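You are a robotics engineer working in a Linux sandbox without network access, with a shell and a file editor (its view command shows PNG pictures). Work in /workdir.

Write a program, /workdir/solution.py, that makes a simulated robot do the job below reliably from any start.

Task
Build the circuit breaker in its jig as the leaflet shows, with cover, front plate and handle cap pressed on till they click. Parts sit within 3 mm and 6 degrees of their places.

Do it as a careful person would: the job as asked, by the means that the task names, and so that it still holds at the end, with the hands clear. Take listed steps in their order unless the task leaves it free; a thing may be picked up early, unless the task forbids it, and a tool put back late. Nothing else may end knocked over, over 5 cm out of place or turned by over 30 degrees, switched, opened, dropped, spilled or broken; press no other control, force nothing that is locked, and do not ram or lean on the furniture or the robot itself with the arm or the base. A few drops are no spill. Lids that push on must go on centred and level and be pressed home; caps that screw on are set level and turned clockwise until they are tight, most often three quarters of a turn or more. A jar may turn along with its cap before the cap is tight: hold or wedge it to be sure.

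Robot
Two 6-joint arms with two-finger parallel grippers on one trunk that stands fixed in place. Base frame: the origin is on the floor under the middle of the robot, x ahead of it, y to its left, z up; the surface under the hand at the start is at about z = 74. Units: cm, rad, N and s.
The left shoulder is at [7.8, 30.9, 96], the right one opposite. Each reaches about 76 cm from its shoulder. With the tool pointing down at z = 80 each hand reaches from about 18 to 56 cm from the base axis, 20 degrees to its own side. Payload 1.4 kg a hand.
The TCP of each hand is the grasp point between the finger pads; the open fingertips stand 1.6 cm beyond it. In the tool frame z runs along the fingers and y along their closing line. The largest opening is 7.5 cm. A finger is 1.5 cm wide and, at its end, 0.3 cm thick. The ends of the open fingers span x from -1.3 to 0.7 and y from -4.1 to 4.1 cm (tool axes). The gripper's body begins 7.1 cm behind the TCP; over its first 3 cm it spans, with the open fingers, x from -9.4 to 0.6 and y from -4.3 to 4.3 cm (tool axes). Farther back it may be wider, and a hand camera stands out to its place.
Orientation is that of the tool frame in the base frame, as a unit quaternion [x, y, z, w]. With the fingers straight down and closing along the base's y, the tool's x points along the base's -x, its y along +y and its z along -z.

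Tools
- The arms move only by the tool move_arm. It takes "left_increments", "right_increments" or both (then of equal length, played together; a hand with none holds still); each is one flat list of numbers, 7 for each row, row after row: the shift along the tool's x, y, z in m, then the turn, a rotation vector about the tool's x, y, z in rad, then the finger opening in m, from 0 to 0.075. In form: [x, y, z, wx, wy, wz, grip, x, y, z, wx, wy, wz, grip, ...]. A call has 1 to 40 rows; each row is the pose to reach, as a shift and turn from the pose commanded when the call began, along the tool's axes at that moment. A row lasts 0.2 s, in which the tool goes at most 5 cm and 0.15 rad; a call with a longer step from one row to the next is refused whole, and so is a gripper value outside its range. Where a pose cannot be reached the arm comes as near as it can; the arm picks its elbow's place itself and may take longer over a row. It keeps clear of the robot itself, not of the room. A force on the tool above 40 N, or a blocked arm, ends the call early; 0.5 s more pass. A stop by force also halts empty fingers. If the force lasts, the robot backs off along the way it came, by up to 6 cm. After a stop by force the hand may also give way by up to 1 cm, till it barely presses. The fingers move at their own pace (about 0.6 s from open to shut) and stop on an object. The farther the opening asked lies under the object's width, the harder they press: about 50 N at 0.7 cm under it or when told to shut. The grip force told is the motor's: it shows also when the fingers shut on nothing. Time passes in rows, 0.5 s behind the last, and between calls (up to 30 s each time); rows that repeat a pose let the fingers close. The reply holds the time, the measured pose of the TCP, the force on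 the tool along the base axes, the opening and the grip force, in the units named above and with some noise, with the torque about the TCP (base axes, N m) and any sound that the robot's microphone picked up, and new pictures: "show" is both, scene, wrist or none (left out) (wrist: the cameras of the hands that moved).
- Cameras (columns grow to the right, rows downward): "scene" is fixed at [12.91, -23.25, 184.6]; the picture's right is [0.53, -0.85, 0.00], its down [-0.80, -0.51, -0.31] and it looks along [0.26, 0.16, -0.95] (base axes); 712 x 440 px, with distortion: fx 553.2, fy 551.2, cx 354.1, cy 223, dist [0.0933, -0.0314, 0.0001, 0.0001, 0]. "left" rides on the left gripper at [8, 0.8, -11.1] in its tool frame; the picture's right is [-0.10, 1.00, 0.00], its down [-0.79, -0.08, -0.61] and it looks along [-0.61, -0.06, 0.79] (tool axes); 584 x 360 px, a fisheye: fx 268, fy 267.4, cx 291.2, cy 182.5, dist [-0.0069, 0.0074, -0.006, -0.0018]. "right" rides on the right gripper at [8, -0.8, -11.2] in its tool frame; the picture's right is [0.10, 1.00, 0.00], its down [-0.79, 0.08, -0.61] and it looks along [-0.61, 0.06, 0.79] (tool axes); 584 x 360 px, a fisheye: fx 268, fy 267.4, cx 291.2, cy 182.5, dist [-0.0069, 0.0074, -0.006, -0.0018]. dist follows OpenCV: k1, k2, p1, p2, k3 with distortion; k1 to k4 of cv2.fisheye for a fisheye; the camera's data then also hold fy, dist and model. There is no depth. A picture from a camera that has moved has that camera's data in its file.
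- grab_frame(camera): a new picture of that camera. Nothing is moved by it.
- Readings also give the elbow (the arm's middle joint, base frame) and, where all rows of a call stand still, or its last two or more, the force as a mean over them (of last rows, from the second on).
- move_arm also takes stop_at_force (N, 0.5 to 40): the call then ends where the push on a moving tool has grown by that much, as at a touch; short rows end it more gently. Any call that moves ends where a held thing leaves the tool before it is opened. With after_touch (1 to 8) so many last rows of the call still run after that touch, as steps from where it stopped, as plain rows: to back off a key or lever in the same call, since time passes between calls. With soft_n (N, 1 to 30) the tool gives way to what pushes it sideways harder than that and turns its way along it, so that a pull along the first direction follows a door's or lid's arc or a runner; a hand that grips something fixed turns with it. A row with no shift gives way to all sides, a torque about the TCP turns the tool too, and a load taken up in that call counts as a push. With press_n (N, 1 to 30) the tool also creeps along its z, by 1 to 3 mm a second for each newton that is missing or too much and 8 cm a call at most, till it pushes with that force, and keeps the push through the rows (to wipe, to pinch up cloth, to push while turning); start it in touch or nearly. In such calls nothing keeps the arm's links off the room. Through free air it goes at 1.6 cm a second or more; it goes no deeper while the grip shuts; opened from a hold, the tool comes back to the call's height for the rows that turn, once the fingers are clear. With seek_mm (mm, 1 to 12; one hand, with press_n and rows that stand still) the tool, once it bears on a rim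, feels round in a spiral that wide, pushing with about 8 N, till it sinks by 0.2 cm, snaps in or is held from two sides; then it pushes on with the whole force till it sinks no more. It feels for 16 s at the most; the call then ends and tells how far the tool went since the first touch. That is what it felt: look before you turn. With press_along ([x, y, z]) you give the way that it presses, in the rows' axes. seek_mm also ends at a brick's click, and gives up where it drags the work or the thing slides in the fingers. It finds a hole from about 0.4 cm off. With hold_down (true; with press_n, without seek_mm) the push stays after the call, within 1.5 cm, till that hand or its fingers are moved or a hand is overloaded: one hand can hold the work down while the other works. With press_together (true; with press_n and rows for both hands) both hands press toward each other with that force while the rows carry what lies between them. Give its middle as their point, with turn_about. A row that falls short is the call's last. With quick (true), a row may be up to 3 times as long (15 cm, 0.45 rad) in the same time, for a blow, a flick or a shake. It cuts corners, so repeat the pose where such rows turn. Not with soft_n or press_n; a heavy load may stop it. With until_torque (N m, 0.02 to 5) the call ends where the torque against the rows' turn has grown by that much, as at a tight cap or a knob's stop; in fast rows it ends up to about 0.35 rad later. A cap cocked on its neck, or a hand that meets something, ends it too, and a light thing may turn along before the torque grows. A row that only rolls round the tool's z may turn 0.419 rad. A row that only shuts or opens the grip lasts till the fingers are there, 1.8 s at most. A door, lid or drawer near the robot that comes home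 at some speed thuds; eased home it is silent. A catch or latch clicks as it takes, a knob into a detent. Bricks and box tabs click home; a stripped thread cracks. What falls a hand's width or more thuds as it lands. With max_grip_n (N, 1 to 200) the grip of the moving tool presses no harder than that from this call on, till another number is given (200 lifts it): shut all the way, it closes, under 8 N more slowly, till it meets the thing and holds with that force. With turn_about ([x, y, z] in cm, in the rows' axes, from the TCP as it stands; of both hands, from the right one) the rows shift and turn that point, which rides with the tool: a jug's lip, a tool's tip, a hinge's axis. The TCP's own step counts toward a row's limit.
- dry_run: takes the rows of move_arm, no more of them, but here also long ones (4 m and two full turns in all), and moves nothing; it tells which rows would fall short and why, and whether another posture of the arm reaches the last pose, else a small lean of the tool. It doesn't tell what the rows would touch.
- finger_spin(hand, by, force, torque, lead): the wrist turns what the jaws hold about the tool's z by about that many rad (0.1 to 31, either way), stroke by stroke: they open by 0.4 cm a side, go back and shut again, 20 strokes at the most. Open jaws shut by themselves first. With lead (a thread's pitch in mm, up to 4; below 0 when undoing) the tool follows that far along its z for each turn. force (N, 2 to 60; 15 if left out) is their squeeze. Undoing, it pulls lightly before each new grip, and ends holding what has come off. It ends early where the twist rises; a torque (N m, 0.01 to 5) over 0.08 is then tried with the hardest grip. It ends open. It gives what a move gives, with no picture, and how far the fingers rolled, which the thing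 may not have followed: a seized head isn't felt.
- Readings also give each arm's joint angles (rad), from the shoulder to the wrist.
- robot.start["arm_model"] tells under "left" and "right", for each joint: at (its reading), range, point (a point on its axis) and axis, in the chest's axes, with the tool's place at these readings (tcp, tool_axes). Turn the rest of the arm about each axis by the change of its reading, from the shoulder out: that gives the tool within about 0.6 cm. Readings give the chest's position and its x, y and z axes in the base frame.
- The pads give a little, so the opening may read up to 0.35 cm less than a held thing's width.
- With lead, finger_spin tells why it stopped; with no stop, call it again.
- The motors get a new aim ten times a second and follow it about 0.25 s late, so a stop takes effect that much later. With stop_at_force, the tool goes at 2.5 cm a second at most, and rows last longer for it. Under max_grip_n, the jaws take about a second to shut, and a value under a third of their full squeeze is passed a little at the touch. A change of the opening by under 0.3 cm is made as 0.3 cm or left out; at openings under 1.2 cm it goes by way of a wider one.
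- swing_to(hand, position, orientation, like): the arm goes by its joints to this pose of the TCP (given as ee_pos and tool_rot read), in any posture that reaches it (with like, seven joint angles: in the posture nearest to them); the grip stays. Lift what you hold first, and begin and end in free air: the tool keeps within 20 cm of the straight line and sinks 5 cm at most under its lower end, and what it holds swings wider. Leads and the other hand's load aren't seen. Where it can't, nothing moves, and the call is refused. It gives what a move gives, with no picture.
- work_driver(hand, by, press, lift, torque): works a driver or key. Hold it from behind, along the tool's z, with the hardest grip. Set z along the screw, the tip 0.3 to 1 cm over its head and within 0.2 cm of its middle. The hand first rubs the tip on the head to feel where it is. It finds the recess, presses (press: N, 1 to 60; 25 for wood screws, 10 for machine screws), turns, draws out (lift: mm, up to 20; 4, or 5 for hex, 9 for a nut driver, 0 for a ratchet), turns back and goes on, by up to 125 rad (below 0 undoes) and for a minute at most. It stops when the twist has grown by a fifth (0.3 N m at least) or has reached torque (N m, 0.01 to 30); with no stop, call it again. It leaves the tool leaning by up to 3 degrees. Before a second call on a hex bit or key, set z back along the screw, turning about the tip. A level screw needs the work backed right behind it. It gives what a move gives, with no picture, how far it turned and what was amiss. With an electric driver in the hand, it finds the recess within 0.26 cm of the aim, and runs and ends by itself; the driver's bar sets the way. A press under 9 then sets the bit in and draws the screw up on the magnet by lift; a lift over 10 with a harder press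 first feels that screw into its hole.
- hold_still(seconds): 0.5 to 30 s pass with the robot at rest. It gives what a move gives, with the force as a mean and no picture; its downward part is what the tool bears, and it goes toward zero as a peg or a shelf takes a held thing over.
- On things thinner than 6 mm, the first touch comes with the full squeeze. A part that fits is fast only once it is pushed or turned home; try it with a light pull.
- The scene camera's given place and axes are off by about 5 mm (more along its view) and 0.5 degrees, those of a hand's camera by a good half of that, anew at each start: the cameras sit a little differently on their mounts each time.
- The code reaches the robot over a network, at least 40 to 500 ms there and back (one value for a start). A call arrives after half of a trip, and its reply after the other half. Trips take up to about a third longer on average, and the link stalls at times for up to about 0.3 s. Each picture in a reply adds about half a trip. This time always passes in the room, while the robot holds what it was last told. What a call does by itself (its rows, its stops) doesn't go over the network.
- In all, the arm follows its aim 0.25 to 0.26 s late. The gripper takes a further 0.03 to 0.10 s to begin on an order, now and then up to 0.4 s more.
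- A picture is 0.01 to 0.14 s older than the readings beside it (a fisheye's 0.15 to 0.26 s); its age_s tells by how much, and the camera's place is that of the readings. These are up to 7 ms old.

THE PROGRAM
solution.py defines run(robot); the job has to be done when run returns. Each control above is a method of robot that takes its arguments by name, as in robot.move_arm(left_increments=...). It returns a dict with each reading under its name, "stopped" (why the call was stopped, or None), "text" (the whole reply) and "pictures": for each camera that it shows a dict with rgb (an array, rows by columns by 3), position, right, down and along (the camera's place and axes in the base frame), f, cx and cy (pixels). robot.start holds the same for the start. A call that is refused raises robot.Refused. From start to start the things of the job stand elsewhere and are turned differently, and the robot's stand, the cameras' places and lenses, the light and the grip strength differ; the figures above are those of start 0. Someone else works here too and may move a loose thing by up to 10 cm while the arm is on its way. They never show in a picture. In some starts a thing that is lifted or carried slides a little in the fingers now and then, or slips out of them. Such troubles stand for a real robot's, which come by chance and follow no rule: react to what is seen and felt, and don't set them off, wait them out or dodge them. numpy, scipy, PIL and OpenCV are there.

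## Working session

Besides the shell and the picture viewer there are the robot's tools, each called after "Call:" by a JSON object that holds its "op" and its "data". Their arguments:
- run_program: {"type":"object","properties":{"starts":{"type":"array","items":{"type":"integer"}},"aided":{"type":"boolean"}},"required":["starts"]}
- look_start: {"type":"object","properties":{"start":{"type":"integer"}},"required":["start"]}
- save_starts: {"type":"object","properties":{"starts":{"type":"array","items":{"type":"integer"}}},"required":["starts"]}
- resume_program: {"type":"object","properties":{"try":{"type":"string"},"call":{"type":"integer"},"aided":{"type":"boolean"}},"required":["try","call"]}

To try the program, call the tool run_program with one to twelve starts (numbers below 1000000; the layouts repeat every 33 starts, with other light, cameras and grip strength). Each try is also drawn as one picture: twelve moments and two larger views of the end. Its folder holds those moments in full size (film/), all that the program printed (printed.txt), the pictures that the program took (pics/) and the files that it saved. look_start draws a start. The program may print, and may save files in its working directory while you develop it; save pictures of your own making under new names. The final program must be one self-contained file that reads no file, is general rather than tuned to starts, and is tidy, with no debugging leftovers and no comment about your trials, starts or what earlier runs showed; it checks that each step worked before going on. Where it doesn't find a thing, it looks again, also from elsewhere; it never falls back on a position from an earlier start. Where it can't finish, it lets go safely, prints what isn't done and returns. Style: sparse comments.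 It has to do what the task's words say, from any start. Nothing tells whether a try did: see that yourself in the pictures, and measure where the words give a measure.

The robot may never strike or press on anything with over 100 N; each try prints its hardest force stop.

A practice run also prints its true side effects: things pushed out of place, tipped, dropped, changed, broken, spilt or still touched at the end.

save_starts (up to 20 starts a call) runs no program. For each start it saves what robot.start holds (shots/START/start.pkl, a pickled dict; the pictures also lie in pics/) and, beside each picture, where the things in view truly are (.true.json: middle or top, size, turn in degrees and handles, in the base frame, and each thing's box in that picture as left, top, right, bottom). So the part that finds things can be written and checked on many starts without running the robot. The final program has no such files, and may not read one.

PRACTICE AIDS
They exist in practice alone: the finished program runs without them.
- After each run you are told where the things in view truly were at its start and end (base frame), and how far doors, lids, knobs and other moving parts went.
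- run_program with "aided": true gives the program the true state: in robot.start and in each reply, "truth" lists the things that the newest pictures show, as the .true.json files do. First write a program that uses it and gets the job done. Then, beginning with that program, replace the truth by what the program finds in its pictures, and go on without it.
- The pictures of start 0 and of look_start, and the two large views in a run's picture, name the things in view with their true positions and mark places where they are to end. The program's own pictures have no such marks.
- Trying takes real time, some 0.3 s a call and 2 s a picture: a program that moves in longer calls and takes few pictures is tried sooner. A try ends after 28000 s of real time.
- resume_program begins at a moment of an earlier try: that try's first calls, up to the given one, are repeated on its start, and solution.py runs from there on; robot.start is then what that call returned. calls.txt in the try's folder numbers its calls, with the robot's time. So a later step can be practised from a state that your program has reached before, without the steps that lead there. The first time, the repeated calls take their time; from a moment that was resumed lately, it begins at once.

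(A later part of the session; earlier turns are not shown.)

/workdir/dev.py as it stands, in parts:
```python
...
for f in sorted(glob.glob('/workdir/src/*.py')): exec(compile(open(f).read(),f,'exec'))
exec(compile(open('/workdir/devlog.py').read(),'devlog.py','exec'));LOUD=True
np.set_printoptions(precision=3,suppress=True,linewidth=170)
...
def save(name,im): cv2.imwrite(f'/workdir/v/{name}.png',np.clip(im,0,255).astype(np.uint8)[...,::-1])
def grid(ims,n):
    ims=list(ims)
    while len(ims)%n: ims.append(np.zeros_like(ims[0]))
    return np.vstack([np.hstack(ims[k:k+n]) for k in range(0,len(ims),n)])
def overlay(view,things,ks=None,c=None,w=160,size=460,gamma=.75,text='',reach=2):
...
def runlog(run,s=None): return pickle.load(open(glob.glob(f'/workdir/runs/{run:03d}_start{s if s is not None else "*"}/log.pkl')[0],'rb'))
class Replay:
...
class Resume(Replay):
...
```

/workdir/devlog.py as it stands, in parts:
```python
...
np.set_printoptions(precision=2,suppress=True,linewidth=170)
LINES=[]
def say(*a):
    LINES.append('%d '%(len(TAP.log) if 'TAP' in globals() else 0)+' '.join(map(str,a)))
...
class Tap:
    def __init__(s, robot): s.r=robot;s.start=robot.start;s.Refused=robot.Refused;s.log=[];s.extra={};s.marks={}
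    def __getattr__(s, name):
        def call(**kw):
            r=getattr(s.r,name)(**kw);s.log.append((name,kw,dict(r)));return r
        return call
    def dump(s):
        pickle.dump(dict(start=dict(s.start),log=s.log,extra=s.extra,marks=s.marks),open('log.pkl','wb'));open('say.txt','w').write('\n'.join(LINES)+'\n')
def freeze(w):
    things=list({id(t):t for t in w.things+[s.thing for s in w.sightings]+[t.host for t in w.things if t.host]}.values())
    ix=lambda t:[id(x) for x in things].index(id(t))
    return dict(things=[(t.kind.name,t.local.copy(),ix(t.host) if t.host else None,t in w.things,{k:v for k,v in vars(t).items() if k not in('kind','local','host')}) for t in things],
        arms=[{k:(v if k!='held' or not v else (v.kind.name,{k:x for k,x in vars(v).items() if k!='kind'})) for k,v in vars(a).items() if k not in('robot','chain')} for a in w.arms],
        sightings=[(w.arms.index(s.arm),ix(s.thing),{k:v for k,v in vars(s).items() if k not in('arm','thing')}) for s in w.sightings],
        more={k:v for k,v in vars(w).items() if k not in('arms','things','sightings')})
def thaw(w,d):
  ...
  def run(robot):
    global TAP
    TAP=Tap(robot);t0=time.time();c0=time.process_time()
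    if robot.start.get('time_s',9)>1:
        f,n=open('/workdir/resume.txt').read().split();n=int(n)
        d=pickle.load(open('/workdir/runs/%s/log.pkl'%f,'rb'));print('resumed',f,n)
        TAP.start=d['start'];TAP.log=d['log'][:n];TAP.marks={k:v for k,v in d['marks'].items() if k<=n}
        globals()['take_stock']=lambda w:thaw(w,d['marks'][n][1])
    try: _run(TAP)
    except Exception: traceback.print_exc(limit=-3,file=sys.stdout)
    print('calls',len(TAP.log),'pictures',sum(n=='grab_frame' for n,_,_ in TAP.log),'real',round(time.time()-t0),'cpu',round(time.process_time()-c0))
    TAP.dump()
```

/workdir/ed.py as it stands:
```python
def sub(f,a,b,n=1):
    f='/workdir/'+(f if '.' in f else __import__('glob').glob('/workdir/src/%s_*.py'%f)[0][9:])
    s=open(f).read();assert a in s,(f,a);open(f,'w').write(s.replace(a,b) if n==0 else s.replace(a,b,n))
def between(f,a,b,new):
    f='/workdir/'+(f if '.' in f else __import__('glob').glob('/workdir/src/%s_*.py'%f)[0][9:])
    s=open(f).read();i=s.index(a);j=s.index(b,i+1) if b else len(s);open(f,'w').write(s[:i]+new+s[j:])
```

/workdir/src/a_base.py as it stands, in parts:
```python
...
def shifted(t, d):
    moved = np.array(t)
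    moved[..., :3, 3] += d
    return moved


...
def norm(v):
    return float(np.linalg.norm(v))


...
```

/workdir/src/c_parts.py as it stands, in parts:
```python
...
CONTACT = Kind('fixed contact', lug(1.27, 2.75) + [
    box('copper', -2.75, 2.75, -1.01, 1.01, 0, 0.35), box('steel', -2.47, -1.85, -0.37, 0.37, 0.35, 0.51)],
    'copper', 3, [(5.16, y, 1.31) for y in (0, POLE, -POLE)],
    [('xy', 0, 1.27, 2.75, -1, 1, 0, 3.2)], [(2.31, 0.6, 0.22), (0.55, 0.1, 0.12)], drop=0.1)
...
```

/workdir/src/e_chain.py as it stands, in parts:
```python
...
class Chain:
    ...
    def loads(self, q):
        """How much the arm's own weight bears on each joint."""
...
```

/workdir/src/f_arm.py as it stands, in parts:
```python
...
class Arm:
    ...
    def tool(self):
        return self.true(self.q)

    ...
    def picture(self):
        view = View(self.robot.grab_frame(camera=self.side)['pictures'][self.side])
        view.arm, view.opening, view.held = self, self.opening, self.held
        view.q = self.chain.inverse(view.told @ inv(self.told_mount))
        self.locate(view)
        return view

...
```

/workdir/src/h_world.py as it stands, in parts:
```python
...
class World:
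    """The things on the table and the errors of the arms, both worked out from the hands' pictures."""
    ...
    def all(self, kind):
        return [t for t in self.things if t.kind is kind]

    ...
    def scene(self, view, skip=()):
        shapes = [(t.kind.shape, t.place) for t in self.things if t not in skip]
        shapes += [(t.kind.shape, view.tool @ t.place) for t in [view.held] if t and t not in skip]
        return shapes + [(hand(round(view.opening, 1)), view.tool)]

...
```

```bash
cd /workdir && grep -v "jig " runs/015_start15/say.txt | cut -c1-120 | awk '{n=$1} (n<62 || (n>168 && n<192) || (n>222 && n<262) || n>322)' | head -170
```

```text
34 MARK fixed contact 0
34 fixed contact [5.16 0.   1.31] fixe [38.  2.] Rx10/10=0.9
38    sight 1.22+0.77 [ 0.2  -0.09  0.2 ] -0.2
39    at [ 0.06 -0.03 -0.01] [-0.2  -0.09 -0.11] [-0.7  0.1  0.4]
40    grip 1.42 of 1.48
41    held 0.85 [0.05 0.05 0.04] [-0.08 -0.11 -0.17] bias 0.33
44    hand 0.81 [ 0.01 -0.01  0.06] [ 0.03 -1.33 -0.14] moved 0.03
45    peck [-0. -0.] [ 0.08 -0.09  1.47] [ 0.13 -0.11  0.18] 1.41 [-0.4  0.1  0.8] False
46    peck [-0. -0.] [ 0.1  -0.03  0.47] [ 0.22 -0.03  0.27] -0.35 [-1.  -0.1  4.8] False
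46    through 0.00 drop 0.00
47    hand 0.89 [ 0.04 -0.01 -0.03] [-0.02 -0.42  0.01] moved 0.01
48    peck [-0.04  0.04] [-0.18  0.1   1.45] [ 0.06 -0.28  0.09] 1.41 [-0.1  0.3  0.3] False
49    peck [-0.04  0.04] [-0.11  0.08  0.24] [ 0.13 -0.34 -0.08] -0.35 [-0.3  0.9  4.9] False
49    through 0.30 drop 0.00
50    peck [-0.    0.04] [-0.07 -0.    1.42] [0.23 0.05 0.28] 1.41 [-1.   0.5 -0.4] False
51    peck [-0.    0.04] [-0.09  0.08  0.26] [0.55 0.05 0.27] -0.35 [-0.8  0.   3.4] False
51    through 0.16 drop 0.00
52    peck [-0.    0.08] [0.05 0.09 1.33] [0.06 0.04 0.36] 1.41 [-1.1  0.9 -0.5] False
53    peck [-0.    0.08] [-0.04  0.06  0.26] [0.14 0.29 0.39] -0.35 [-2.  -0.5  5.4] False
53    through 0.13 drop 0.00
54    hand 0.88 [ 0.06 -0.01 -0.07] [-0.04 -0.21  0.01] moved 0.01
55    peck [0.04 0.12] [0.02 0.08 1.37] [-0.11 -0.15  0.11] 1.41 [-1.  -0.2  1.1] False
56    peck [0.04 0.12] [0.09 0.09 0.48] [ 0.04 -0.31  0.18] -0.35 [-0.5 -0.8  6. ] False
56    through 0.00 drop 0.00
57    peck [-0.    0.12] [0.11 0.11 1.28] [ 0.04 -0.16  0.19] 1.41 [ 0.   0.2 -0.5] False
58    peck [-0.    0.12] [-0.05  0.1   0.25] [0.05 0.01 0.13] -0.35 [-1.1  0.1  5.3] False
58    through 0.07 drop 0.00
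59    peck [-0.    0.12] [0.02 0.07 1.29] [-0.04 -0.08  0.2 ] 1.41 [-0.2  0.7  0.9] False
60    peck [-0.    0.12] [0.08 0.07 0.51] [-0.04 -0.07  0.2 ] -0.35 [0.5 2.1 6.7] False
60    through 0.00 drop 0.00
61    hand 0.87 [ 0.04 -0.01 -0.05] [-0.02 -0.22 -0.01] moved 0.00
169    peck [0.12 0.12] [0.05 0.09 1.54] [-0.05 -0.02 -0.2 ] 1.41 [-0.3  0.3  0.3] False
170    peck [0.12 0.12] [-0.08  0.09  0.36] [-0.13  0.22 -0.18] -0.35 [-1.6 -1.2  3.5] False
170    through 0.06 drop 0.17
170 TROUBLE the fixed contact does not go in
170 MARK fixed contact 2
173    hand 0.86 [-0.02 -0.02 -0.04] [ 0.05  1.06 -0.21] moved 0.03
174    down [ 0.03 -0.11 -0.06] [-0.1  1.2  3.9]
177 fixed contact [5.16 0.   1.31] fixe [ 50. -38.] Rx10/10=0.9
180    sight 1.28+0.90 [0.02 0.15 0.22] 0.0
181    at [ 0.05  0.08 -0.06] [ 0.01 -0.02 -0.32] [-0.5  0.1  0.9]
182    grip 1.42 of 1.48
183    held 0.80 [-0.02  0.06  0.02] [-0.04  0.02 -0.05] bias 0.50
186    hand 0.80 [ 0.1  -0.01  0.14] [ 0.   -1.02 -0.23] moved 0.14
187    peck [-0. -0.] [-0.11 -0.06  1.28] [ 0.07  0.42 -0.38] 1.41 [-1.7  0.1 -0.5] False
188    peck [-0. -0.] [-0.04  0.01  0.13] [ 0.23  0.27 -0.4 ] -0.35 [-0.6  0.2  4.8] False
189    peck [-0. -0.] [-0.03  0.01  0.09] [ 0.23  0.27 -0.4 ] -0.90 [-0.6  0.6  7.3] False
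189    through 0.97 drop 0.00
189    end [-0.03  0.01  0.09]
224    sits 0.85 [-0.04  0.12  0.01] [0.58 0.76 0.17] by size 0.40
224 MARK fixed contact 0
224 fixed contact [ 5.16 -3.4   1.31] fixe [44. 28.] Lx0/0>[38.  6.]=2.5
228    sight 1.07+0.82 [-0.21 -0.27  0.15] -0.9
229    at [ 0.11  0.06 -0.1 ] [-0.21 -0.23 -0.05] [-0.3  0.6  1.2]
230    grip 1.42 of 1.48
231    held 0.85 [0.04 0.07 0.05] [-0.03 -0.25 -0.15] bias 0.10
232 TROUBLE the fixed contact slipped out of the fingers
238    still there? handle cap [38.37 25.42 75.09] 1.55
238    looked again; missing []
238 MARK fixed contact 1
238 fixed contact [ 5.16 -3.4   1.31] fixe [41. 26.] Lx0/0>[51. 38.]=5.0
241    sight 0.93+0.73 [ 0.09 -0.32 -0.08] -0.4
242    at [ 0.03 -0.11 -0.06] [ 0.22 -0.18 -0.05] [1.3 0.2 1. ]
243    grip 1.44 of 1.48
244    held 0.84 [-0.02  0.02  0.04] [-0.04 -0.19  0.2 ] bias 0.11
247    hand 0.89 [ 0.1  -0.01 -0.11] [ 0.08 -1.09 -0.33] moved 0.03
248    down [ 0.05 -0.23 -0.21] [-0.4 -0.5  2.5]
251 MARK fixed contact 1
251 fixed contact [ 5.16 -3.4   1.31] fixe [51. 40.] Lx40/36>[26. 14.]=3.4
254    sight 1.15+0.68 [ 0.06 -0.45 -0.25] -0.3
255    at [ 0.38  0.14 -0.1 ] [-0.44 -0.1  -0.56] [-3.1 -2.2  3.8]
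256    grip 1.44 of 1.48
257    held 0.59 [0.12 0.02 0.02] [-0.02  0.1   0.17] bias -0.34
260    hand 0.45 [ 0.6   0.   -0.99] [ 0.02  6.1  -0.18] moved 0.29
261    down [-0.15 -0.11  0.55] [-1.7  5.9 14.8]
323    peck [0.04 0.16] [-0.09  0.12  0.28] [ 0.07 -0.02 -0.1 ] -0.35 [-1.4  0.2  3.7] False
323    through 0.00 drop 0.00
324    hand 0.90 [ 0.05 -0.01 -0.06] [ 0.01 -0.18  0.04] moved 0.00
325    peck [0.04 0.16] [-0.02  0.2   1.5 ] [-0.1   0.37 -0.01] 1.41 [0.  0.9 0. ] False
326    peck [0.04 0.16] [0.21 0.23 0.52] [ 0.14 -0.03  0.03] -0.35 [1.2 1.  5.4] False
326    through 0.00 drop 0.00
327    peck [0.04 0.16] [-0.05  0.18  1.6 ] [-0.1   0.07 -0.45] 1.41 [-0.9  0.1  0.4] False
328    peck [0.04 0.16] [-0.07  0.13  0.28] [-0.1   0.08 -0.45] -0.35 [-0.4  0.8  2.4] False
328    through 0.00 drop 0.00
328 TROUBLE the fixed contact does not go in
328 MARK fixed contact 2
331    hand 0.86 [-0.02 -0.   -0.14] [ 0.01  2.05 -0.24] moved 0.05
332    down [-0.01  0.18 -0.14] [-0.3  0.2  2.8]
335 fixed contact [ 5.16 -3.4   1.31] fixe [ 49. -38.] Rx10/10=0.9
338    sight 1.07+0.83 [-0.15  0.11  0.17] 0.3
339    at [ 0.   -0.06  0.14] [ 0.08 -0.14  0.07] [ 0.6 -0.6  1. ]
340    grip 1.42 of 1.48
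341    held 0.88 [0.01 0.03 0.04] [ 0.   -0.12 -0.11] bias 0.34
344    hand 0.80 [ 0.01 -0.    0.02] [ 0.12 -1.04 -0.2 ] moved 0.02
345    peck [-0. -0.] [-0.02 -0.03  1.52] [ 0.08 -0.4   0.21] 1.41 [-0.1  0.3  0.7] False
346    peck [-0. -0.] [-0.03 -0.05  0.39] [ 0.09 -0.22  0.14] -0.35 [-0.5 -0.2  4.8] False
346    through 0.20 drop 0.09
347    hand 0.87 [-0.03  0.01  0.1 ] [ 0.01 -0.51  0.07] moved 0.02
348    peck [-0.    0.04] [0.01 0.09 1.39] [-0.05 -0.51  0.21] 1.41 [-0.5  0.4 -0.2] False
349    peck [-0.    0.04] [-0.01  0.09  0.49] [-0.05 -0.34  0.07] -0.35 [-0.7 -0.6  6.4] False
349    through 0.03 drop 0.08
350    peck [-0.    0.04] [0.06 0.13 1.47] [ 0.03 -0.6   0.21] 1.41 [0.6 0.7 0. ] False
351    peck [-0.    0.04] [-0.08  0.02  0.38] [ 0.03 -0.41  0.06] -0.35 [0.1 0.6 3.7] False
351    through 0.06 drop 0.08
352    peck [0.08 0.04] [0.16 0.06 1.48] [-0.05 -0.34  0.07] 1.41 [ 0.1 -0.4  0.4] False
353    peck [0.08 0.04] [0.13 0.05 0.82] [-0.05 -0.33  0.07] -0.35 [0.2 0.7 8. ] False
353    through 0.00 drop 0.08
354    hand 0.86 [ 0.12 -0.01  0.21] [ 0.01 -2.12  0.13] moved 0.17
355    peck [-0. -0.] [0.1  0.06 1.49] [ 0.09 -0.35 -0.23] 1.41 [-1.1 -0.1  0.3] False
356    peck [-0. -0.] [-0.03 -0.01  0.43] [ 0.09 -0.34 -0.23] 0.03 [0.  0.5 0.7] False
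356    through 0.86 drop 0.33
357    peck [-0. -0.] [0.04 0.12 1.48] [ 0.17 -0.44 -0.24] 1.41 [1.  0.4 1. ] False
358    peck [-0. -0.] [-0.01  0.08  0.52] [ 0.09 -0.19 -0.22] 0.03 [-2.1  0.3  2.4] False
358    through 0.77 drop 0.33
359    peck [-0. -0.] [-0.02 -0.03  1.3 ] [-0.16 -0.44  0.01] 1.41 [0.8 0.7 0.4] False
360    peck [-0. -0.] [-0.02 -0.05  0.39] [-0.07 -0.36  0.09] 0.03 [-2.2  0.7  3.6] False
360    through 0.85 drop 0.33
361    hand 0.91 [0.02 0.01 0.1 ] [-0.01 -0.71  0.03] moved 0.05
362    peck [-0. -0.] [0.06 0.02 1.33] [-0.12 -0.09 -0.22] 1.41 [-0.5  0.   0.4] False
363    peck [-0. -0.] [-0.05 -0.03  0.37] [-0.12  0.08 -0.2 ] 0.02 [-1.5  0.3  3.1] False
363    through 0.89 drop 0.32
364    peck [-0. -0.] [-0.13 -0.06  1.37] [-0.12  0.07 -0.12] 1.41 [-0.8 -0.2 -0.3] False
365    peck [-0. -0.] [0.09 0.03 0.71] [ 0.12 -0.33 -0.07] 0.02 [-1.1 -0.4  4.7] False
365    through 0.11 drop 0.32
366    peck [-0. -0.] [0.06 0.06 1.48] [ 0.11 -0.5  -0.17] 1.41 [0.  0.1 0.8] False
367    peck [-0. -0.] [-0.04 -0.03  0.37] [ 0.12 -0.16 -0.22] 0.02 [-1.4  0.1  0.7] False
367    through 0.98 drop 0.32
367    end [-0.04 -0.03  0.37]
371    sits 0.86 [ 0.01  0.09 -0.01] [ 0.5  -0.57 -0.2 ] by size 0.37
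371 MARK splitter pack 0
371 splitter pack [4.7 0.  1.8] spli [27. -6.] Ry0/0=0.7
374    sight 0.95+0.77 [-0.06  0.13  0.19] 0.6
375    at [-0.12 -0.02  0.08] [0.02 0.04 0.19] [0.  0.4 0.4]
376    grip 2.88 of 3.02
377    held 0.71 [-0.05 -0.    0.03] [-0.02 -0.07 -0.15] bias 0.09
380    hand 0.82 [ 0.01 -0.   -0.02] [-0.01  0.66 -0.23] moved 0.02
381    peck [-0. -0.] [-0.03  0.02  0.95] [-0.35  0.01  0.12] 0.92 [-0.6  0.2  0.8] False
382    peck [-0. -0.] [-0.11  0.01 -0.04] [-0.23  0.01  0.11] -0.90 [ 0.5 -0.1  5. ] False
382    through 0.99 drop 0.00
382    end [-0.11  0.01 -0.04]
386    sits 0.79 [-0.03  0.01  0.  ] [-0.45  0.01  0.17] by size 0.26
386 MARK splitter pack 0
386 splitter pack [4.7 3.4 1.8] spli [52. -3.] Rx10/10d0.0=2.3
389    sight 1.20+0.94 [ 0.32 -0.11  0.06] 0.2
390    at [-0.79  0.13 -1.34] [-0.28 -1.48 -0.08] [1.  0.  0.9]
390 TROUBLE the fingers do not get down round the splitter pack
396    still there? splitter pack [51.91 -3.5  75.97] 1.85
396    still there? splitter pack [63.54  7.   75.97] 1.84
396    still there? toggle mechanism [45.59  0.31 77.72] 1.34
396    still there? trip unit [ 54.05 -18.48  76.16] 1.68
396    looked again; missing []
396 MARK splitter pack 1
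396 splitter pack [4.7 3.4 1.8] spli [52. -3.] Rx10/10d0.0=2.4
399    sight 1.20+0.89 [ 0.18 -0.14  0.07] 0.9
400    at [-0.82  0.09 -1.36] [-0.24 -1.77  0.16] [-0.5  0.3  0.7]
400 TROUBLE the fingers do not get down round the splitter pack
406    still there? splitter pack [63.54  7.01 75.97] 1.84
406    still there? toggle mechanism [45.59  0.32 77.72] 1.33
406    still there? trip unit [ 54.06 -18.47  76.16] 1.71
406    still there? splitter pack [51.95 -3.48 75.97] 1.89
406    looked again; missing []
406 MARK splitter pack 2
406 splitter pack [4.7 3.4 1.8] spli [52. -3.] Rx10/10d0.2=2.4
409    sight 1.20+0.86 [ 0.15 -0.22  0.1 ] 0.6
410    at [-0.2   0.15 -0.58] [-0.09 -0.84 -0.06] [-0.2  0.4  0.7]
410 TROUBLE the fingers do not get down round the splitter pack
416    still there? splitter pack [63.55  7.03 75.97] 1.86
416    still there? toggle mechanism [45.6   0.33 77.72] 1.32
416    still there? trip unit [ 54.07 -18.46  76.16] 1.68
416    still there? splitter pack [51.96 -3.47 75.97] 1.87
```

```bash
cd /workdir && grep -v "jig " runs/015_start7/say.txt | cut -c1-120 | head -90; grep -n "stopped" runs/015_start7/calls.txt | head
```

```text
34 MARK fixed contact 0
34 fixed contact [5.16 0.   1.31] fixe [43. 14.] Lx0/0>[37.  5.]=2.5
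37    sight 1.24+0.77 [-0.13 -0.12  0.09] -0.9
38    at [ 0.2  -0.04 -0.04] [ 0.05  0.39 -0.23] [ 2.2 -0.4  1.5]
39    grip 1.43 of 1.48
40    held 0.88 [-0.11 -0.07 -0.01] [ 0.05 -0.08  0.04] bias 0.12
43    hand 0.85 [-0.05 -0.02  0.05] [0.02 0.12 0.12] moved 0.01
44    down [-0.   -0.03  0.05] [-1.2  1.7  4.9]
47 MARK fixed contact 0
47 fixed contact [5.16 0.   1.31] fixe [38.  5.] Rx10/10=1.0
51    sight 1.23+0.88 [ 0.14 -0.1   0.35] 0.4
52    at [-0.2  -0.09 -0.22] [-0.01 -0.26 -0.09] [-0.6  0.3  0.8]
53    grip 1.41 of 1.48
54    held 0.83 [-0.08  0.04 -0.01] [-0.01 -0.11  0.05] bias 0.41
57    hand 0.85 [ 0.2  -0.01  0.31] [-0.02 -5.03 -0.16] moved 0.22
58    peck [-0. -0.] [ 0.1  -0.06  1.44] [-0.02 -0.46 -0.14] 1.41 [0.2 0.6 0.3] False
59    peck [-0. -0.] [ 0.1  -0.04  0.6 ] [-0.02 -0.47 -0.14] -0.35 [4.4 2.4 6.4] False
59    through 0.00 drop 0.08
60    hand 0.85 [0.04 0.   0.08] [-0.03 -0.92  0.16] moved 0.06
61    peck [-0.04 -0.  ] [-0.1   0.01  1.4 ] [ 0.07 -0.23 -0.07] 1.41 [0.5 1.6 0.5] False
62    peck [-0.04 -0.  ] [-0.02  0.04  0.3 ] [ 0.31 -0.32 -0.07] -0.35 [-0.1  1.4  3. ] False
62    through 0.82 drop 0.07
63    peck [-0.04 -0.  ] [0.04 0.06 1.54] [ 0.07 -0.23 -0.07] 1.41 [2.1 0.3 0.6] False
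64    peck [-0.04 -0.  ] [-0.11  0.04  0.29] [ 0.15 -0.16 -0.06] -0.35 [0.3 0.4 3.8] False
64    through 0.85 drop 0.07
65    peck [-0.04 -0.  ] [-0.    0.02  1.38] [-0.01 -0.15 -0.06] 1.41 [-2.7 -0.9 -0.1] False
66    peck [-0.04 -0.  ] [0.06 0.02 0.58] [ 0.07 -0.23 -0.15] -0.35 [3.9 2.7 6.7] False
66    through 0.00 drop 0.07
67    hand 0.84 [0.02 0.   0.04] [-0.04 -0.43  0.15] moved 0.03
68    peck [-0.04 -0.  ] [-0.05 -0.06  1.52] [ 0.24 -0.1  -0.13] 1.41 [-0.3  0.1  1. ] False
69    peck [-0.04 -0.  ] [-0.02 -0.06  0.48] [ 0.24 -0.26 -0.22] -0.35 [5.4 2.9 6.4] False
69    through 0.06 drop 0.06
70    peck [-0.08  0.04] [-0.18 -0.03  1.36] [ 0.16 -0.02 -0.13] 1.41 [-1.9 -0.1  0. ] False
71    peck [-0.08  0.04] [-0.07  0.1   0.28] [ 0.39 -0.26 -0.14] -0.35 [0.7 2.  3.4] False
71    through 0.86 drop 0.06
72    peck [-0.08  0.04] [-0.05  0.08  1.56] [ 0.39 -0.25 -0.3 ] 1.41 [ 0.  -0.1  0.4] False
73    peck [-0.08  0.04] [-0.08  0.09  0.22] [ 0.56 -0.26 -0.3 ] -0.35 [0.6 1.5 3.3] False
73    through 0.97 drop 0.06
73    end [-0.08  0.09  0.22]
77    sits 0.86 [-0.07  0.07  0.01] [0.49 1.25 0.23] by size 0.31
77 MARK fixed contact 0
77 fixed contact [5.16 3.4  1.31] fixe [57. 12.] Ly20/20>[37.  5.]=3.2
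81    sight 1.04+0.75 [-0.21 -0.28  0.06] -1.1
82    at [-0.16 -0.21 -0.06] [0.02 0.   0.09] [0.3 0.1 0.5]
83    grip 1.93 of 2.00
84    held 0.79 [-0.13  0.03  0.02] [-0.01 -0.17 -0.03] bias 0.12
87    hand 0.61 [-0.02  0.    0.04] [-0.   -0.47  0.08] moved 0.02
88    down [ 0.02 -0.07  0.15] [-1.3  3.1  6.4]
91 MARK fixed contact 0
91 fixed contact [5.16 3.4  1.31] fixe [38.  5.] Rx20/20=1.4
95    sight 1.15+0.85 [-0.02 -0.01  0.29] 0.0
96    at [ 0.02 -0.09 -0.03] [-0.19  0.23 -0.17] [0.1 0.1 1.2]
97    grip 1.43 of 1.48
98    held 0.80 [-0.2   0.09  0.08] [-0.04 -0.06  0.12] bias 0.57
101    hand 0.80 [ 0.04 -0.01 -0.04] [-0.01 -0.25 -0.  ] moved 0.01
101 TROUBLE the fixed contact sits badly in the fingers
101 MARK fixed contact 1
104    hand 0.75 [-0.   -0.01 -0.01] [-0.01  0.19 -0.01] moved 0.01
105    down [-0.01  0.01 -0.01] [ 0.  -0.7  3.9]
108 fixed contact [5.16 3.4  1.31] fixe [37.  5.] Rx20/20=1.4
111    sight 1.15+0.86 [-0.28  0.36  0.23] -0.0
112    at [-0.06 -0.05 -0.02] [0.23 0.07 0.19] [-0.6  0.   1.1]
113    grip 1.43 of 1.48
114    held 0.77 [-0.21  0.08  0.05] [-0.02 -0.04  0.03] bias 0.56
117    hand 0.79 [ 0.04 -0.   -0.06] [-0.01 -0.09 -0.02] moved 0.01
117 TROUBLE the fixed contact sits badly in the fingers
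117 MARK fixed contact 2
120    hand 0.82 [ 0.03 -0.01 -0.06] [-0.02  0.17 -0.05] moved 0.01
121    down [-0.03 -0.07 -0.03] [-2.5 -1.9  3.3]
124 fixed contact [5.16 3.4  1.31] fixe [37.  5.] Rx20/20=1.4
127    sight 1.17+0.88 [-0.09 -0.48  0.29] 0.5
128    at [ 0.03 -0.04  0.1 ] [0.03 0.27 0.19] [-0.6 -0.4  1.2]
129    grip 1.43 of 1.48
130    held 0.84 [-0.42  0.15  0.15] [-0.08 -0.15  0.16] bias 0.82
133    hand 0.77 [ 0.04 -0.01 -0.01] [-0.05 -0.46  0.05] moved 0.02
133 TROUBLE the fixed contact sits badly in the fingers
133 MARK fixed contact 3
136    hand 0.84 [-0.03 -0.    0.08] [-0.01 -0.23  0.04] moved 0.02
137    down [ 0.01 -0.04 -0.07] [-1.5 -0.1  2.6]
140 fixed contact [5.16 3.4  1.31] fixe [42. 12.] Rx20/20=1.4
143    sight 1.05+0.85 [-0.49 -0.33  0.35] 0.4
144    at [-0.03 -0.12 -0.02] [ 0.02  0.09 -0.06] [-0.8  1.2  0.9]
145    grip 1.43 of 1.48
146    held 0.84 [-0.27  0.12  0.14] [-0.04  0.02  0.18] bias 0.69
149    hand 0.74 [ 0.07 -0.01 -0.08] [-0.04 -0.17  0.07] moved 0.01
149 TROUBLE the fixed contact sits badly in the fingers
149 MARK fixed contact 4
152    hand 0.83 [ 0.01 -0.01 -0.04] [-0.01  0.22 -0.06] moved 0.01
153    down [ 0.1   0.09 -0.12] [ 0.7 -1.3  2.1]
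156 fixed contact [5.16 3.4  1.31] fixe [38.  5.] Rx20/20=1.4
```

```bash
cd /workdir && grep -v "jig \|hand \|sight \|MARK\| end \|grip " runs/015_start5/say.txt | cut -c1-110 | awk '$1<364' | sed 's/  */ /g'
```

```text
34 fixed contact [5.16 0. 1.31] fixe [ 54. -11.] Rx10/10d0.1=1.3
39 at [-0.07 -0.05 -0.14] [-0.25 -0.34 -0.11] [ 1.6 -0.4 0.4]
41 held 0.86 [-0.18 -0.05 0.03] [ 0.06 -0.08 0.08] bias 0.43
45 peck [-0. -0.] [-0.1 -0.17 1.43] [-0. 0.12 -0.15] 1.41 [-1. -0.4 -0.5] False
46 peck [-0. -0.] [-0.04 -0.16 -0.15] [-0.02 -0.01 -0.05] -0.35 [-1.6 0.3 2.5] False
47 peck [-0. -0.] [-0.03 -0.16 -0.19] [-0.02 -0. -0.05] -0.90 [0.4 0.1 5.8] False
47 through 0.97 drop 0.00
51 sits 0.86 [ 0.01 -0.1 0. ] [0.17 0.05 0.94] by size 0.36
51 fixed contact [5.16 3.4 1.31] fixe [55. 2.] Rx20/20=2.1
55 at [ 0.06 0.05 -0.21] [-0.19 -0.15 -0.24] [-0.8 1.3 1.2]
57 held 0.72 [-0.04 0.11 0.01] [-0.02 0.04 -0.19] bias 0.36
61 peck [-0. -0.] [0.05 0.03 1.42] [ 0.01 -0.09 -0.04] 1.41 [0. 0.5 0.2] False
62 peck [-0. -0.] [-0.02 -0.04 0.22] [-0.09 -0.01 -0.13] -0.35 [-1.2 0.3 2.5] False
62 through 0.76 drop 0.00
64 peck [-0. -0.] [ 0.07 -0. 1.38] [-0.02 0.14 -0.03] 1.41 [1. 1.7 0.6] False
65 peck [-0. -0.] [ 0.07 -0.03 0.38] [-0.01 -0.02 -0.08] -0.35 [0.8 0.7 3.2] False
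65 through 0.40 drop 0.00
66 peck [-0. -0.] [-0.06 -0.04 1.39] [-0.08 0.1 0.23] 1.41 [-0.7 0.1 1.3] False
67 peck [-0. -0.] [-0.07 -0. -0.01] [0.07 0.12 0.22] -0.35 [-0.3 -1. -0.1] False
68 peck [-0. -0.] [-0.03 0.02 -0.21] [0.07 0.12 0.22] -0.90 [0.5 0.8 3.7] False
68 through 0.99 drop 0.00
72 sits 0.90 [-0.01 0. 0. ] [-0.28 0.43 0.35] by size 0.17
72 fixed contact [ 5.16 -3.4 1.31] fixe [57. 13.] Ly20/20>[42. -3.]=2.8
77 at [0.07 0.09 0.11] [-0.13 0.56 -0.1 ] [0.1 0.5 0.8]
79 held 0.82 [-0.13 -0.04 0.03] [ 0.02 -0.08 -0.25] bias 0.17
83 down [-0.06 0.01 0.09] [-0.4 0.1 4. ]
86 fixed contact [ 5.16 -3.4 1.31] fixe [42. -3.] Rx10/10=0.9
91 at [-0.1 -0.02 0.01] [-0.29 -0.1 -0.18] [-0.7 0.7 1.8]
93 held 0.80 [-0.02 0.05 -0.02] [ 0.04 0.02 -0.23] bias 0.30
97 peck [-0. -0.] [0.08 0.06 1.42] [-0.08 0.23 -0.06] 1.41 [-0.1 -0.1 1.1] False
98 peck [-0. -0.] [-0.04 -0.01 0.36] [-0.16 0.5 -0.04] -0.35 [0. 0.3 5.5] False
98 through 0.71 drop 0.27
100 peck [-0. -0.] [0.07 0.01 1.42] [-0.05 0.01 0.09] 1.41 [-0.7 0.7 0.5] False
101 peck [-0. -0.] [ 0.08 -0. 0.69] [-0.05 0.02 0.09] -0.35 [-1.2 -0.2 6.8] False
101 through 0.02 drop 0.27
102 peck [-0.04 -0.04] [-0.14 -0.02 1.19] [ 0.03 0.11 -0.07] 1.41 [-0.2 0.6 0.6] False
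103 peck [-0.04 -0.04] [-0.11 -0.03 0.38] [ 0.03 0.12 -0.07] -0.35 [-1.1 -0.5 6.3] False
103 through 0.87 drop 0.27
104 peck [-0.04 -0.04] [ 0.06 -0.06 1.4 ] [ 0.12 0.02 -0.08] 1.41 [0.1 0.4 1.7] False
105 peck [-0.04 -0.04] [ 0.09 -0.08 0.69] [ 0.12 0.2 -0.07] -0.35 [-0.7 -1.5 6.7] False
105 through 0.01 drop 0.27
107 peck [-0.04 -0.04] [-0.07 -0.07 1.37] [ 0.14 0.28 -0.08] 1.41 [-0.7 0.2 0.3] False
108 peck [-0.04 -0.04] [-0.06 -0.02 0.42] [ 0.13 0.3 -0.08] -0.35 [1.3 0.8 6.1] False
108 through 0.95 drop 0.27
112 sits 0.95 [-0.05 0.07 0.01] [ 0.19 0.45 -0. ] by size 0.49
112 splitter pack [4.7 0. 1.8] spli [24. 1.] Ry0/0=0.8
116 at [0.06 0. 0. ] [-0.12 0.22 0.02] [-0.5 -0.6 0. ]
118 held 0.57 [ 0.08 -0.01 0. ] [-0.01 -0.12 -0.03] bias -0.15
122 peck [-0. -0.] [-0.03 -0.09 0.92] [ 0.12 -0.07 0.06] 0.92 [ 0.1 0.9 -0.6] False
123 peck [-0. -0.] [ 0.03 -0.07 0.11] [ 0.11 -0.29 0.06] -0.90 [1. 0.4 6.3] False
123 through 0.99 drop 0.00
127 sits 0.78 [0.03 0.01 0.01] [ 0.97 -1.07 0.98] by size 0.30
127 splitter pack [4.7 3.4 1.8] spli [46. 6.] Ry20/20d1.1=3.2
131 at [0.11 0.06 0.14] [ 0.26 0.15 -0.24] [-1. 1. 1.8]
133 held 0.78 [-0.09 0.01 0.02] [-0.06 -0.02 0.04] bias 0.05
137 peck [-0. -0.] [ 0.11 -0.02 1.22] [-0.29 -0.11 -0.23] 0.98 [-0.2 -0.4 1. ] False
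137 through 0.98 drop 1.28
141 sits 0.73 [ 0.02 -0.02 -0. ] [ 0.16 0.38 -1.27] by size 0.14
141 splitter pack [ 4.7 -3.4 1.8] spli [52. 23.] Ly0/0>[40. 2.]=3.7
146 at [-0.01 -0.2 -0.13] [ 0.27 0.2 -0.1 ] [0. 0.7 0.7]
148 held 0.58 [-0.03 -0.05 -0.03] [-0.06 -0.39 0.16] bias 0.00
152 down [0.07 0.01 0.11] [0.8 0.6 5.2]
155 splitter pack [ 4.7 -3.4 1.8] spli [41. 2.] Rx0/0d0.3=2.1
160 at [-0.06 -0.06 0.06] [ 0. -0.11 0.32] [-0.3 0.9 1.8]
162 held 0.77 [-0.06 0.03 0.03] [0.03 0.17 0.09] bias -0.01
166 peck [-0. -0.] [-0.08 0.04 0.82] [ 0.16 0.17 -0.2 ] 0.92 [0.2 0.5 0.8] False
167 peck [-0. -0.] [-0.07 0.01 0.41] [ 0.08 0.27 -0.11] 0.12 [-0.3 0.3 3.8] False
167 through 0.99 drop 0.42
171 sits 0.83 [-0.15 0.09 -0. ] [1.71 1.02 0.31] by size 0.24
171 trip unit [-5.46 0. 1.31] trip [ 25. -24.] Ry0/0=0.6
175 at [ 0.04 -0.02 0.09] [ 0.05 0.19 -0.13] [-0.7 1.2 1.2]
177 held 0.74 [0.09 0.01 0.03] [ 0.02 0.28 -0.05] bias -0.26
181 peck [-0. -0.] [-0.38 -0.11 2.37] [-0.12 0.58 -0.22] 1.41 [-2.6 -0.1 9.2] False
181 through 0.00 drop 0.00
183 peck [-0. -0.] [-0.55 -0.15 2.4 ] [-0.48 0.81 -0.23] 1.41 [-2.9 -0.5 7.9] False
183 through 0.00 drop 0.00
184 peck [-0. -0.] [-0.38 0.03 2.42] [-0.14 0.69 0.11] 1.41 [-1.8 -0.1 7.3] False
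184 through 0.00 drop 0.00
185 peck [-0.04 -0. ] [0.01 0.07 1.41] [ 0.09 0.5 -0.01] 1.41 [ 0. 1.6 -0.4] False
186 peck [-0.04 -0. ] [-0.02 0.08 0.13] [ 0.2 0.53 -0.01] -0.35 [0.4 0.1 4.9] False
187 peck [-0.04 -0. ] [-0.03 0.09 0.08] [ 0.2 0.54 -0.01] -0.90 [ 0.1 -0.4 9.1] False
187 through 0.99 drop 0.00
191 sits 0.85 [0.05 0.08 0. ] [ 0.07 0.5 -0.07] by size -0.07
191 trip unit [-5.46 3.4 1.31] trip [ 54. -24.] Rx0/0=2.3
195 at [-0.1 -0.08 -0.04] [-0.01 -0. -0.12] [1. 1.3 0.8]
197 held 0.66 [ 0.09 -0.06 0. ] [-0.02 0.19 0.05] bias -0.23
201 peck [-0. -0.] [-0.05 -0.01 1.41] [-0.02 -0. 0.05] 1.41 [-0.1 -0.3 -0.7] False
202 peck [-0. -0.] [-0.03 -0.03 0.04] [-0.11 0.13 0.13] -0.35 [0.4 0.9 3.2] False
203 peck [-0. -0.] [-0.04 -0.01 -0.03] [0.14 0.21 0.12] -0.90 [-0.4 -0.7 8.6] False
203 through 0.99 drop 0.00
207 sits 0.82 [ 0.01 -0.07 -0. ] [-0.57 -0.74 0.36] by size -0.07
207 trip unit [-5.46 -3.4 1.31] trip [ 57. -50.] Ry20/20d1.3=3.1
211 at [-0.26 0.02 -0.42] [ 0.38 -0.34 -0.14] [1.6 0. 0.6]
213 held 0.77 [-0.07 0.01 0.01] [-0.03 -0.02 0.18] bias -0.22
217 peck [-0. -0.] [ 0.04 -0.03 1.21] [-0.18 0.37 0.06] 1.41 [-0.7 0.1 -0.3] False
218 peck [-0. -0.] [ 0.04 -0.02 0.38] [-0.19 0.4 0.06] 0.60 [0.3 0.6 0.6] False
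218 through 0.89 drop 0.90
220 peck [ 0.04 -0. ] [ 0.03 -0.02 1.32] [-0.2 0.25 0.13] 1.41 [-0.4 0.1 0.7] False
221 peck [ 0.04 -0. ] [ 0.06 -0.04 0.59] [-0.2 0.28 0.13] 0.60 [0.1 0.4 0.9] False
221 through 0.84 drop 0.90
222 peck [ 0.04 -0. ] [-0.01 -0.02 1.39] [-0.2 0.35 0.13] 1.41 [ 0.6 0.1 -0.2] False
223 peck [ 0.04 -0. ] [ 0.02 -0.04 0.55] [-0.2 0.39 0.13] 0.60 [ 0.1 -0.6 0.1] False
223 through 0.85 drop 0.90
224 peck [ 0.04 -0. ] [ 0.05 -0.03 1.28] [-0.2 0.02 0.13] 1.41 [-0.9 -0.2 0.5] False
225 peck [ 0.04 -0. ] [ 0.07 -0.05 0.5 ] [-0.21 0.06 0.13] 0.60 [-0.4 -0.2 -0.1] False
225 through 0.84 drop 0.90
227 peck [ 0.04 -0. ] [0.07 0.01 1.21] [-0.37 0.3 -0.07] 1.41 [-0.7 0. 0.1] False
228 peck [ 0.04 -0. ] [ 0.05 -0.02 0.46] [-0.37 0.22 -0.07] 0.60 [0.3 0.7 0.6] False
228 through 0.89 drop 0.90
229 peck [ 0.04 -0. ] [0.02 0.03 1.33] [-0.27 0.41 0.06] 1.41 [0.3 0.6 1.3] False
230 peck [ 0.04 -0. ] [0.08 0.05 0.61] [-0.28 0.33 0.06] 0.60 [0.5 0.1 0. ] False
230 through 0.82 drop 0.90
231 peck [ 0.04 -0. ] [-0.01 0.03 1.27] [-0.29 0.3 0.17] 1.41 [-0.3 0.7 -0.3] False
232 peck [ 0.04 -0. ] [0.01 0.02 0.5 ] [-0.28 0.22 0.06] 0.60 [ 0.4 0.3 -0.3] False
232 through 0.86 drop 0.90
234 peck [ 0.04 -0. ] [0.06 0.01 1.36] [-0.18 0.26 0.17] 1.41 [ 0. 0.8 -0.7] False
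235 peck [ 0.04 -0. ] [0.06 0. 0.59] [-0.08 0.3 0.3 ] 0.60 [-0.7 0. 1.1] False
235 through 0.89 drop 0.90
236 peck [ 0.04 -0. ] [ 0.05 -0.02 1.27] [-0.04 0.16 0.07] 1.41 [0.8 1.3 0.4] False
237 peck [ 0.04 -0. ] [-0.02 -0.01 0.54] [-0.05 0.3 0.07] 0.60 [0.9 0.2 0.6] False
237 through 0.84 drop 0.90
238 peck [ 0.04 -0. ] [0.03 0.03 1.35] [-0.28 0.26 0.04] 1.41 [-1.1 1.1 -0.1] False
239 peck [ 0.04 -0. ] [0.01 0.02 0.56] [-0.29 0.29 0.04] 0.60 [0.7 1.5 0.4] False
239 through 0.88 drop 0.90
241 peck [ 0.04 -0. ] [ 0.08 -0.03 1.33] [0.08 0.25 0.12] 1.41 [-0.9 0.6 0.4] False
242 peck [ 0.04 -0. ] [ 0.05 -0.04 0.54] [-0.05 0.39 0.1 ] 0.60 [-1.6 0.9 -0.7] False
242 through 0.88 drop 0.90
243 peck [ 0.04 -0. ] [0.02 0. 1.32] [-0.19 0.24 0.2 ] 1.41 [-0.7 0.2 0.2] False
244 peck [ 0.04 -0. ] [ 0.04 -0.01 0.59] [-0.19 0.27 0.2 ] 0.60 [-0.2 0.1 -0.5] False
244 through 0.90 drop 0.90
248 sits 0.85 [ 0.03 0.01 -0. ] [0.32 0.8 0.76] by size -0.01
248 contact crossbar [1.66 0. 2.28] cont [32. -5.] Rx0/0=1.1
252 at [ 0.09 0.06 -0.06] [ 0.07 0.09 -0.14] [0. 0.4 0.4]
254 held 0.76 [ 0.01 -0.01 -0.02] [-0.02 0.08 -0.01] bias -0.03
258 peck [-0. -0.] [0.04 0.1 2.08] [0.17 0.14 0.13] 2.10 [-0.1 1.4 0.3] False
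259 peck [-0. -0.] [-0. 0. 0.53] [0.09 0.27 0.13] 0.34 [-0.7 0.1 2.9] False
260 peck [-0. -0.] [-0.02 0.14 0.39] [1.16 0.35 0.02] -0.90 [-0.3 -1.9 10.4] False
260 through 0.87 drop 0.00
262 peck [-0.04 0.12] [-0.03 0.1 2.06] [ 0.09 0.04 -0.16] 2.10 [0.5 0.9 0. ] False
263 peck [-0.04 0.12] [-0. 0.08 0.45] [ 0.09 0.09 -0.16] 0.34 [-0.2 0.2 2.1] False
264 peck [-0.04 0.12] [-0. 0.26 0.33] [ 0.74 0.1 -0.02] -0.90 [-0.9 -0.5 8.5] False
264 through 0.98 drop 0.00
268 sits 0.87 [ 0.06 0.06 -0.01] [ 0.57 0.51 -0.32] by size 0.25
271 examine toggle mechanism [16.15 15.28]
273 examine toggle mechanism [27.2 25.52]
273 toggle mechanism [-0.28 0. 1.31] togg [28. 20.] Ry20/20=1.5
277 TROUBLE something stands next to the toggle mechanism
284 still there? toggle mechanism [27.84 19.75 77.72] 1.52
284 looked again; missing []
286 examine toggle mechanism [15.56 14.79]
288 examine toggle mechanism [26.81 25.38]
288 toggle mechanism [-0.28 0. 1.31] togg [28. 20.] Ry20/20=1.5
293 at [-0.31 -0.11 -0.56] [ 0.22 -0.75 0.04] [-1.6 -3.7 1. ]
293 TROUBLE the fingers do not get down round the toggle mechanism
300 still there? toggle mechanism [27.84 19.78 77.72] 1.55
300 looked again; missing []
302 examine toggle mechanism [15.51 14.37]
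302 toggle mechanism [-0.28 0. 1.31] togg [28. 20.] Ry20/20=1.5
307 at [-0.32 -0.19 -0.48] [ 0.05 -0.61 -0.01] [-0.6 0.3 1.4]
309 held 0.64 [-0.2 0.03 0.05] [-0.22 0.04 0.17] bias 0.49
310 TROUBLE the toggle mechanism slipped out of the fingers
317 looked again; missing []
319 examine toggle mechanism [15.21 14.02]
319 toggle mechanism [-0.28 0. 1.31] togg [28. 19.] Ry20/20=1.4
324 at [ 0.04 -0.09 -0.02] [ 0.24 0.01 -0.11] [-2.2 -4.2 0.8]
326 held 0.67 [-0.22 0.02 0.07] [-0.22 0.04 0.52] bias 0.35
330 peck [-0. -0.] [-0.64 -0.16 4.04] [-0.03 0.59 0.75] 2.57 [-4.4 -1. 13.3] False
330 through 0.00 drop 0.00
332 peck [-0. -0.] [-0.56 -0.04 4.1 ] [0.03 0.89 0.79] 2.57 [-4.8 -1.2 14.1] False
332 through 0.00 drop 0.00
333 peck [-0.04 -0. ] [-0.45 0.02 4.12] [0.1 0.55 0.34] 2.57 [-4. -1. 13.4] False
333 through 0.00 drop 0.00
334 peck [-0.04 -0.12] [-0.31 -0.08 4.1 ] [0.23 0.45 0.36] 2.57 [-5.3 -1.3 14.2] False
334 through 0.00 drop 0.00
336 peck [-0.08 -0.12] [ 0.26 -0.03 2.57] [-0.07 0.08 0.11] 2.57 [-0.1 0.5 0.4] False
337 peck [-0.08 -0.12] [ 0.25 -0.03 1.41] [-0.08 0.01 0.11] 1.40 [-0.1 1.3 0. ] False
338 peck [-0.08 -0.12] [ 0.23 -0.04 -0.19] [-0. 0.18 0.24] -0.90 [-1.2 0.2 8.8] False
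338 through 0.00 drop 0.00
339 peck [-0.08 -0.12] [ 0.09 -0.07 2.55] [-0.05 0.33 -0.01] 2.57 [-0.3 -0.2 -0.1] False
340 peck [-0.08 -0.12] [ 0.16 -0.04 1.41] [ 0.07 0.23 -0.1 ] 1.40 [-0.1 0.4 1.1] False
341 peck [-0.08 -0.12] [ 0.18 -0.02 -0.18] [0.02 0.29 0.13] -0.90 [-0.3 1.2 10.2] False
341 through 0.23 drop 0.00
342 peck [-0.04 -0.12] [ 0.13 -0.13 2.61] [0.19 0.08 0.03] 2.57 [ 0.2 -0.2 -0.1] False
343 peck [-0.04 -0.12] [ 0.18 -0.05 1.38] [ 0.38 -0.1 0.18] 1.40 [0.2 0.1 0.9] False
344 peck [-0.04 -0.12] [ 0.19 -0.03 -0.16] [ 0.37 -0.04 0.18] -0.90 [-1.4 0.3 8.1] False
344 through 0.98 drop 0.00
348 sits 0.83 [0.18 0.02 0.01] [ 0.96 -1.41 -0.31] by size 0.20
348 cover [0. 0. 2.77] cove [ 38. -38.] Rx0/0=0.8
352 at [ 0.06 0.02 -0.02] [ 0.13 0.09 -0.16] [0.2 0.4 1.7]
354 held 0.77 [ 0.02 -0.01 -0.01] [0.06 0.32 0.18] bias 0.07
358 peck [-0. -0.] [ 0.02 -0.09 2.01] [0.12 0.12 0.12] 1.20 [-0.3 0.5 4.7] False
358 through 0.00 drop 0.00
360 peck [-0. 0.08] [0.02 0.03 1.26] [0.08 0.21 0.09] 1.20 [ 0.1 1.3 -0.6] False
361 peck [-0. 0.08] [0.01 0.01 0.11] [0.15 0.15 0.09] 0.00 [0.4 1.2 1.5] False
362 peck [-0. 0.08] [0. 0.02 0.04] [0.15 0.15 0.09] -0.90 [-0.3 1.5 5.5] False
362 through 0.99 drop 0.00
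363 pressed [ 0.5 1.5 26.9] []
```

```bash
cd /workdir
python - <<'E'
from ed import *
sub('devlog.py',"s.extra={};s.marks={}","s.extra={};s.marks={};s.states={}")
sub('devlog.py',"            r=getattr(s.r,name)(**kw)","            if WORLDS: s.states[len(s.log)]=pickle.dumps(freeze(WORLDS[-1],True))\n            r=getattr(s.r,name)(**kw)")
sub('devlog.py',"marks=s.marks)","marks=s.marks,states=s.states)")
sub('devlog.py',"def freeze(w):","def freeze(w,light=False):")
sub('devlog.py',"for s in w.sightings],\n","for s in w.sightings if not light],\n")
sub('devlog.py',"LINES=[]\n","LINES=[];WORLDS=[]\n_init=World.__init__\ndef _new(w,r): _init(w,r);WORLDS.append(w)\nWorld.__init__=_new\n")
sub('devlog.py',"TAP.marks={k:v for k,v in d['marks'].items() if k<=n}","TAP.marks={k:v for k,v in d['marks'].items() if k<=n};TAP.states={k:v for k,v in d.get('states',{}).items() if k<=n}")
open('dev.py','a').write('''
@functools.lru_cache(4)
def cached(run,s): return runlog(run,s)
def state(run,s,n):
    """world after call n was worked on, and the last picture up to then"""
    d=cached(run,s);w=thaw(World(Resume(d,0)),pickle.loads(d['states'][min(n,max(d['states']))]))
    m=max(i for i in range(n) if d['log'][i][0]=='grab_frame');v=thaw(World(Resume(d,m)),pickle.loads(d['states'][m]))
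    side=d['log'][m][1]['camera'];view=[a for a in v.arms if a.side==side][0].picture()
    arm=[a for a in w.arms if a.side==side][0];view.arm=arm;view.held=arm.held if view.held else None
    return w,view
def drawn(w,view,things,c=None,width=200,size=460,text=''):
    sh=w.scene(view,things);mine=[(t.kind.shape,view.tool@shifted(t.local,-t.bias) if isinstance(t,Held) else t.place) for t in things]
    return overlay(view,mine+sh,range(len(things)),c,width,size,text=text)
''')
E
cat > redo.py <<'E'
from dev import *
import dev
dev.LOUD=False
run_,s=map(int,sys.argv[1:3]);os.chdir(glob.glob('/workdir/runs/%03d_start%d'%(run_,s))[0]);d=runlog(run_,s);os.rename('say.txt','say0.txt')
r=Replay(d)
def end(s_,name):
    def call(**kw):
        if s_.n>=len(s_.log): raise RuntimeError('log ends')
        n,k,rep=s_.log[s_.n];s_.n+=1;assert n==name;return rep
    return call
Replay.__getattr__=end
Tap_dump=Tap.dump
def dump(t):
    t.log=d['log'];Tap_dump(t)
Tap.dump=dump
dev.run(r)
E
export OMP_NUM_THREADS=1 OPENBLAS_NUM_THREADS=1; (python redo.py 15 7; python redo.py 15 26) > /tmp/a.txt 2>&1 & (python redo.py 15 15; python redo.py 15 5) > /tmp/b.txt 2>&1; wait; for s in 7 26 15 5; do diff runs/015_start$s/say.txt runs/015_start$s/say0.txt | wc -l; done; tail -n 2 /tmp/a.txt /tmp/b.txt
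```

```text
192
756
874
788
==> /tmp/a.txt <==
RuntimeError: log ends
calls 405 pictures 103 real 101 cpu 92

==> /tmp/b.txt <==
RuntimeError: log ends
calls 421 pictures 108 real 107 cpu 102
```

```bash
cd /workdir && diff runs/015_start7/say.txt runs/015_start7/say0.txt | head -8; for s in 7 26 15 5; do wc -l runs/015_start$s/say*.txt | head -2; done; cat > /tmp/q.py <<'E'
from dev import *
ims=[]
for n in (98,130,54):
    w,v=state(15,7,n);a=v.arm;h=a.held
    print(n,h.local[:3,3],h.bias)
    ims.append(drawn(w,v,[h],width=170,text=str(n)))
for n in (95,127,51):
    w,v=state(15,7,n);t=min(w.all(CONTACT),key=lambda t:norm(t.middle-v.tool[:3,3]))
    ims.append(drawn(w,v,[t],width=170,text=str(n)))
save('a',grid(ims,3))
E
PYTHONPATH=. python /tmp/q.py
```

```text
3,4c3,4
< 37    sight 1.24+0.77 [-0.128 -0.117  0.089] -0.9
< 38    at [ 0.199 -0.043 -0.038] [ 0.05   0.394 -0.234] [ 2.2 -0.4  1.5]
---
> 37    sight 1.24+0.77 [-0.13 -0.12  0.09] -0.9
> 38    at [ 0.2  -0.04 -0.04] [ 0.05  0.39 -0.23] [ 2.2 -0.4  1.5]
6,8c6,8
< 40    held 0.88 [-0.112 -0.075 -0.015] [ 0.048 -0.076  0.037] bias 0.12
  105 runs/015_start7/say.txt
  105 runs/015_start7/say0.txt
  400 runs/015_start26/say.txt
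  400 runs/015_start26/say0.txt
  462 runs/015_start15/say.txt
  462 runs/015_start15/say0.txt
  415 runs/015_start5/say.txt
  415 runs/015_start5/say0.txtTraceback (most recent call last):
  File "/tmp/q.py", line 1, in <module>
    from dev import *
  File "/workdir/dev.py", line 2, in <module>
    for f in sorted(glob.glob('/workdir/src/*.py')): exec(compile(open(f).read(),f,'exec'))
                                                     ~~~~^^^^^^^^^^^^^^^^^^^^^^^^^^^^^^^^^^
  File "/workdir/src/a_base.py", line 4, in <module>
    import cv2
ModuleNotFoundError: No module named 'cv2'
```

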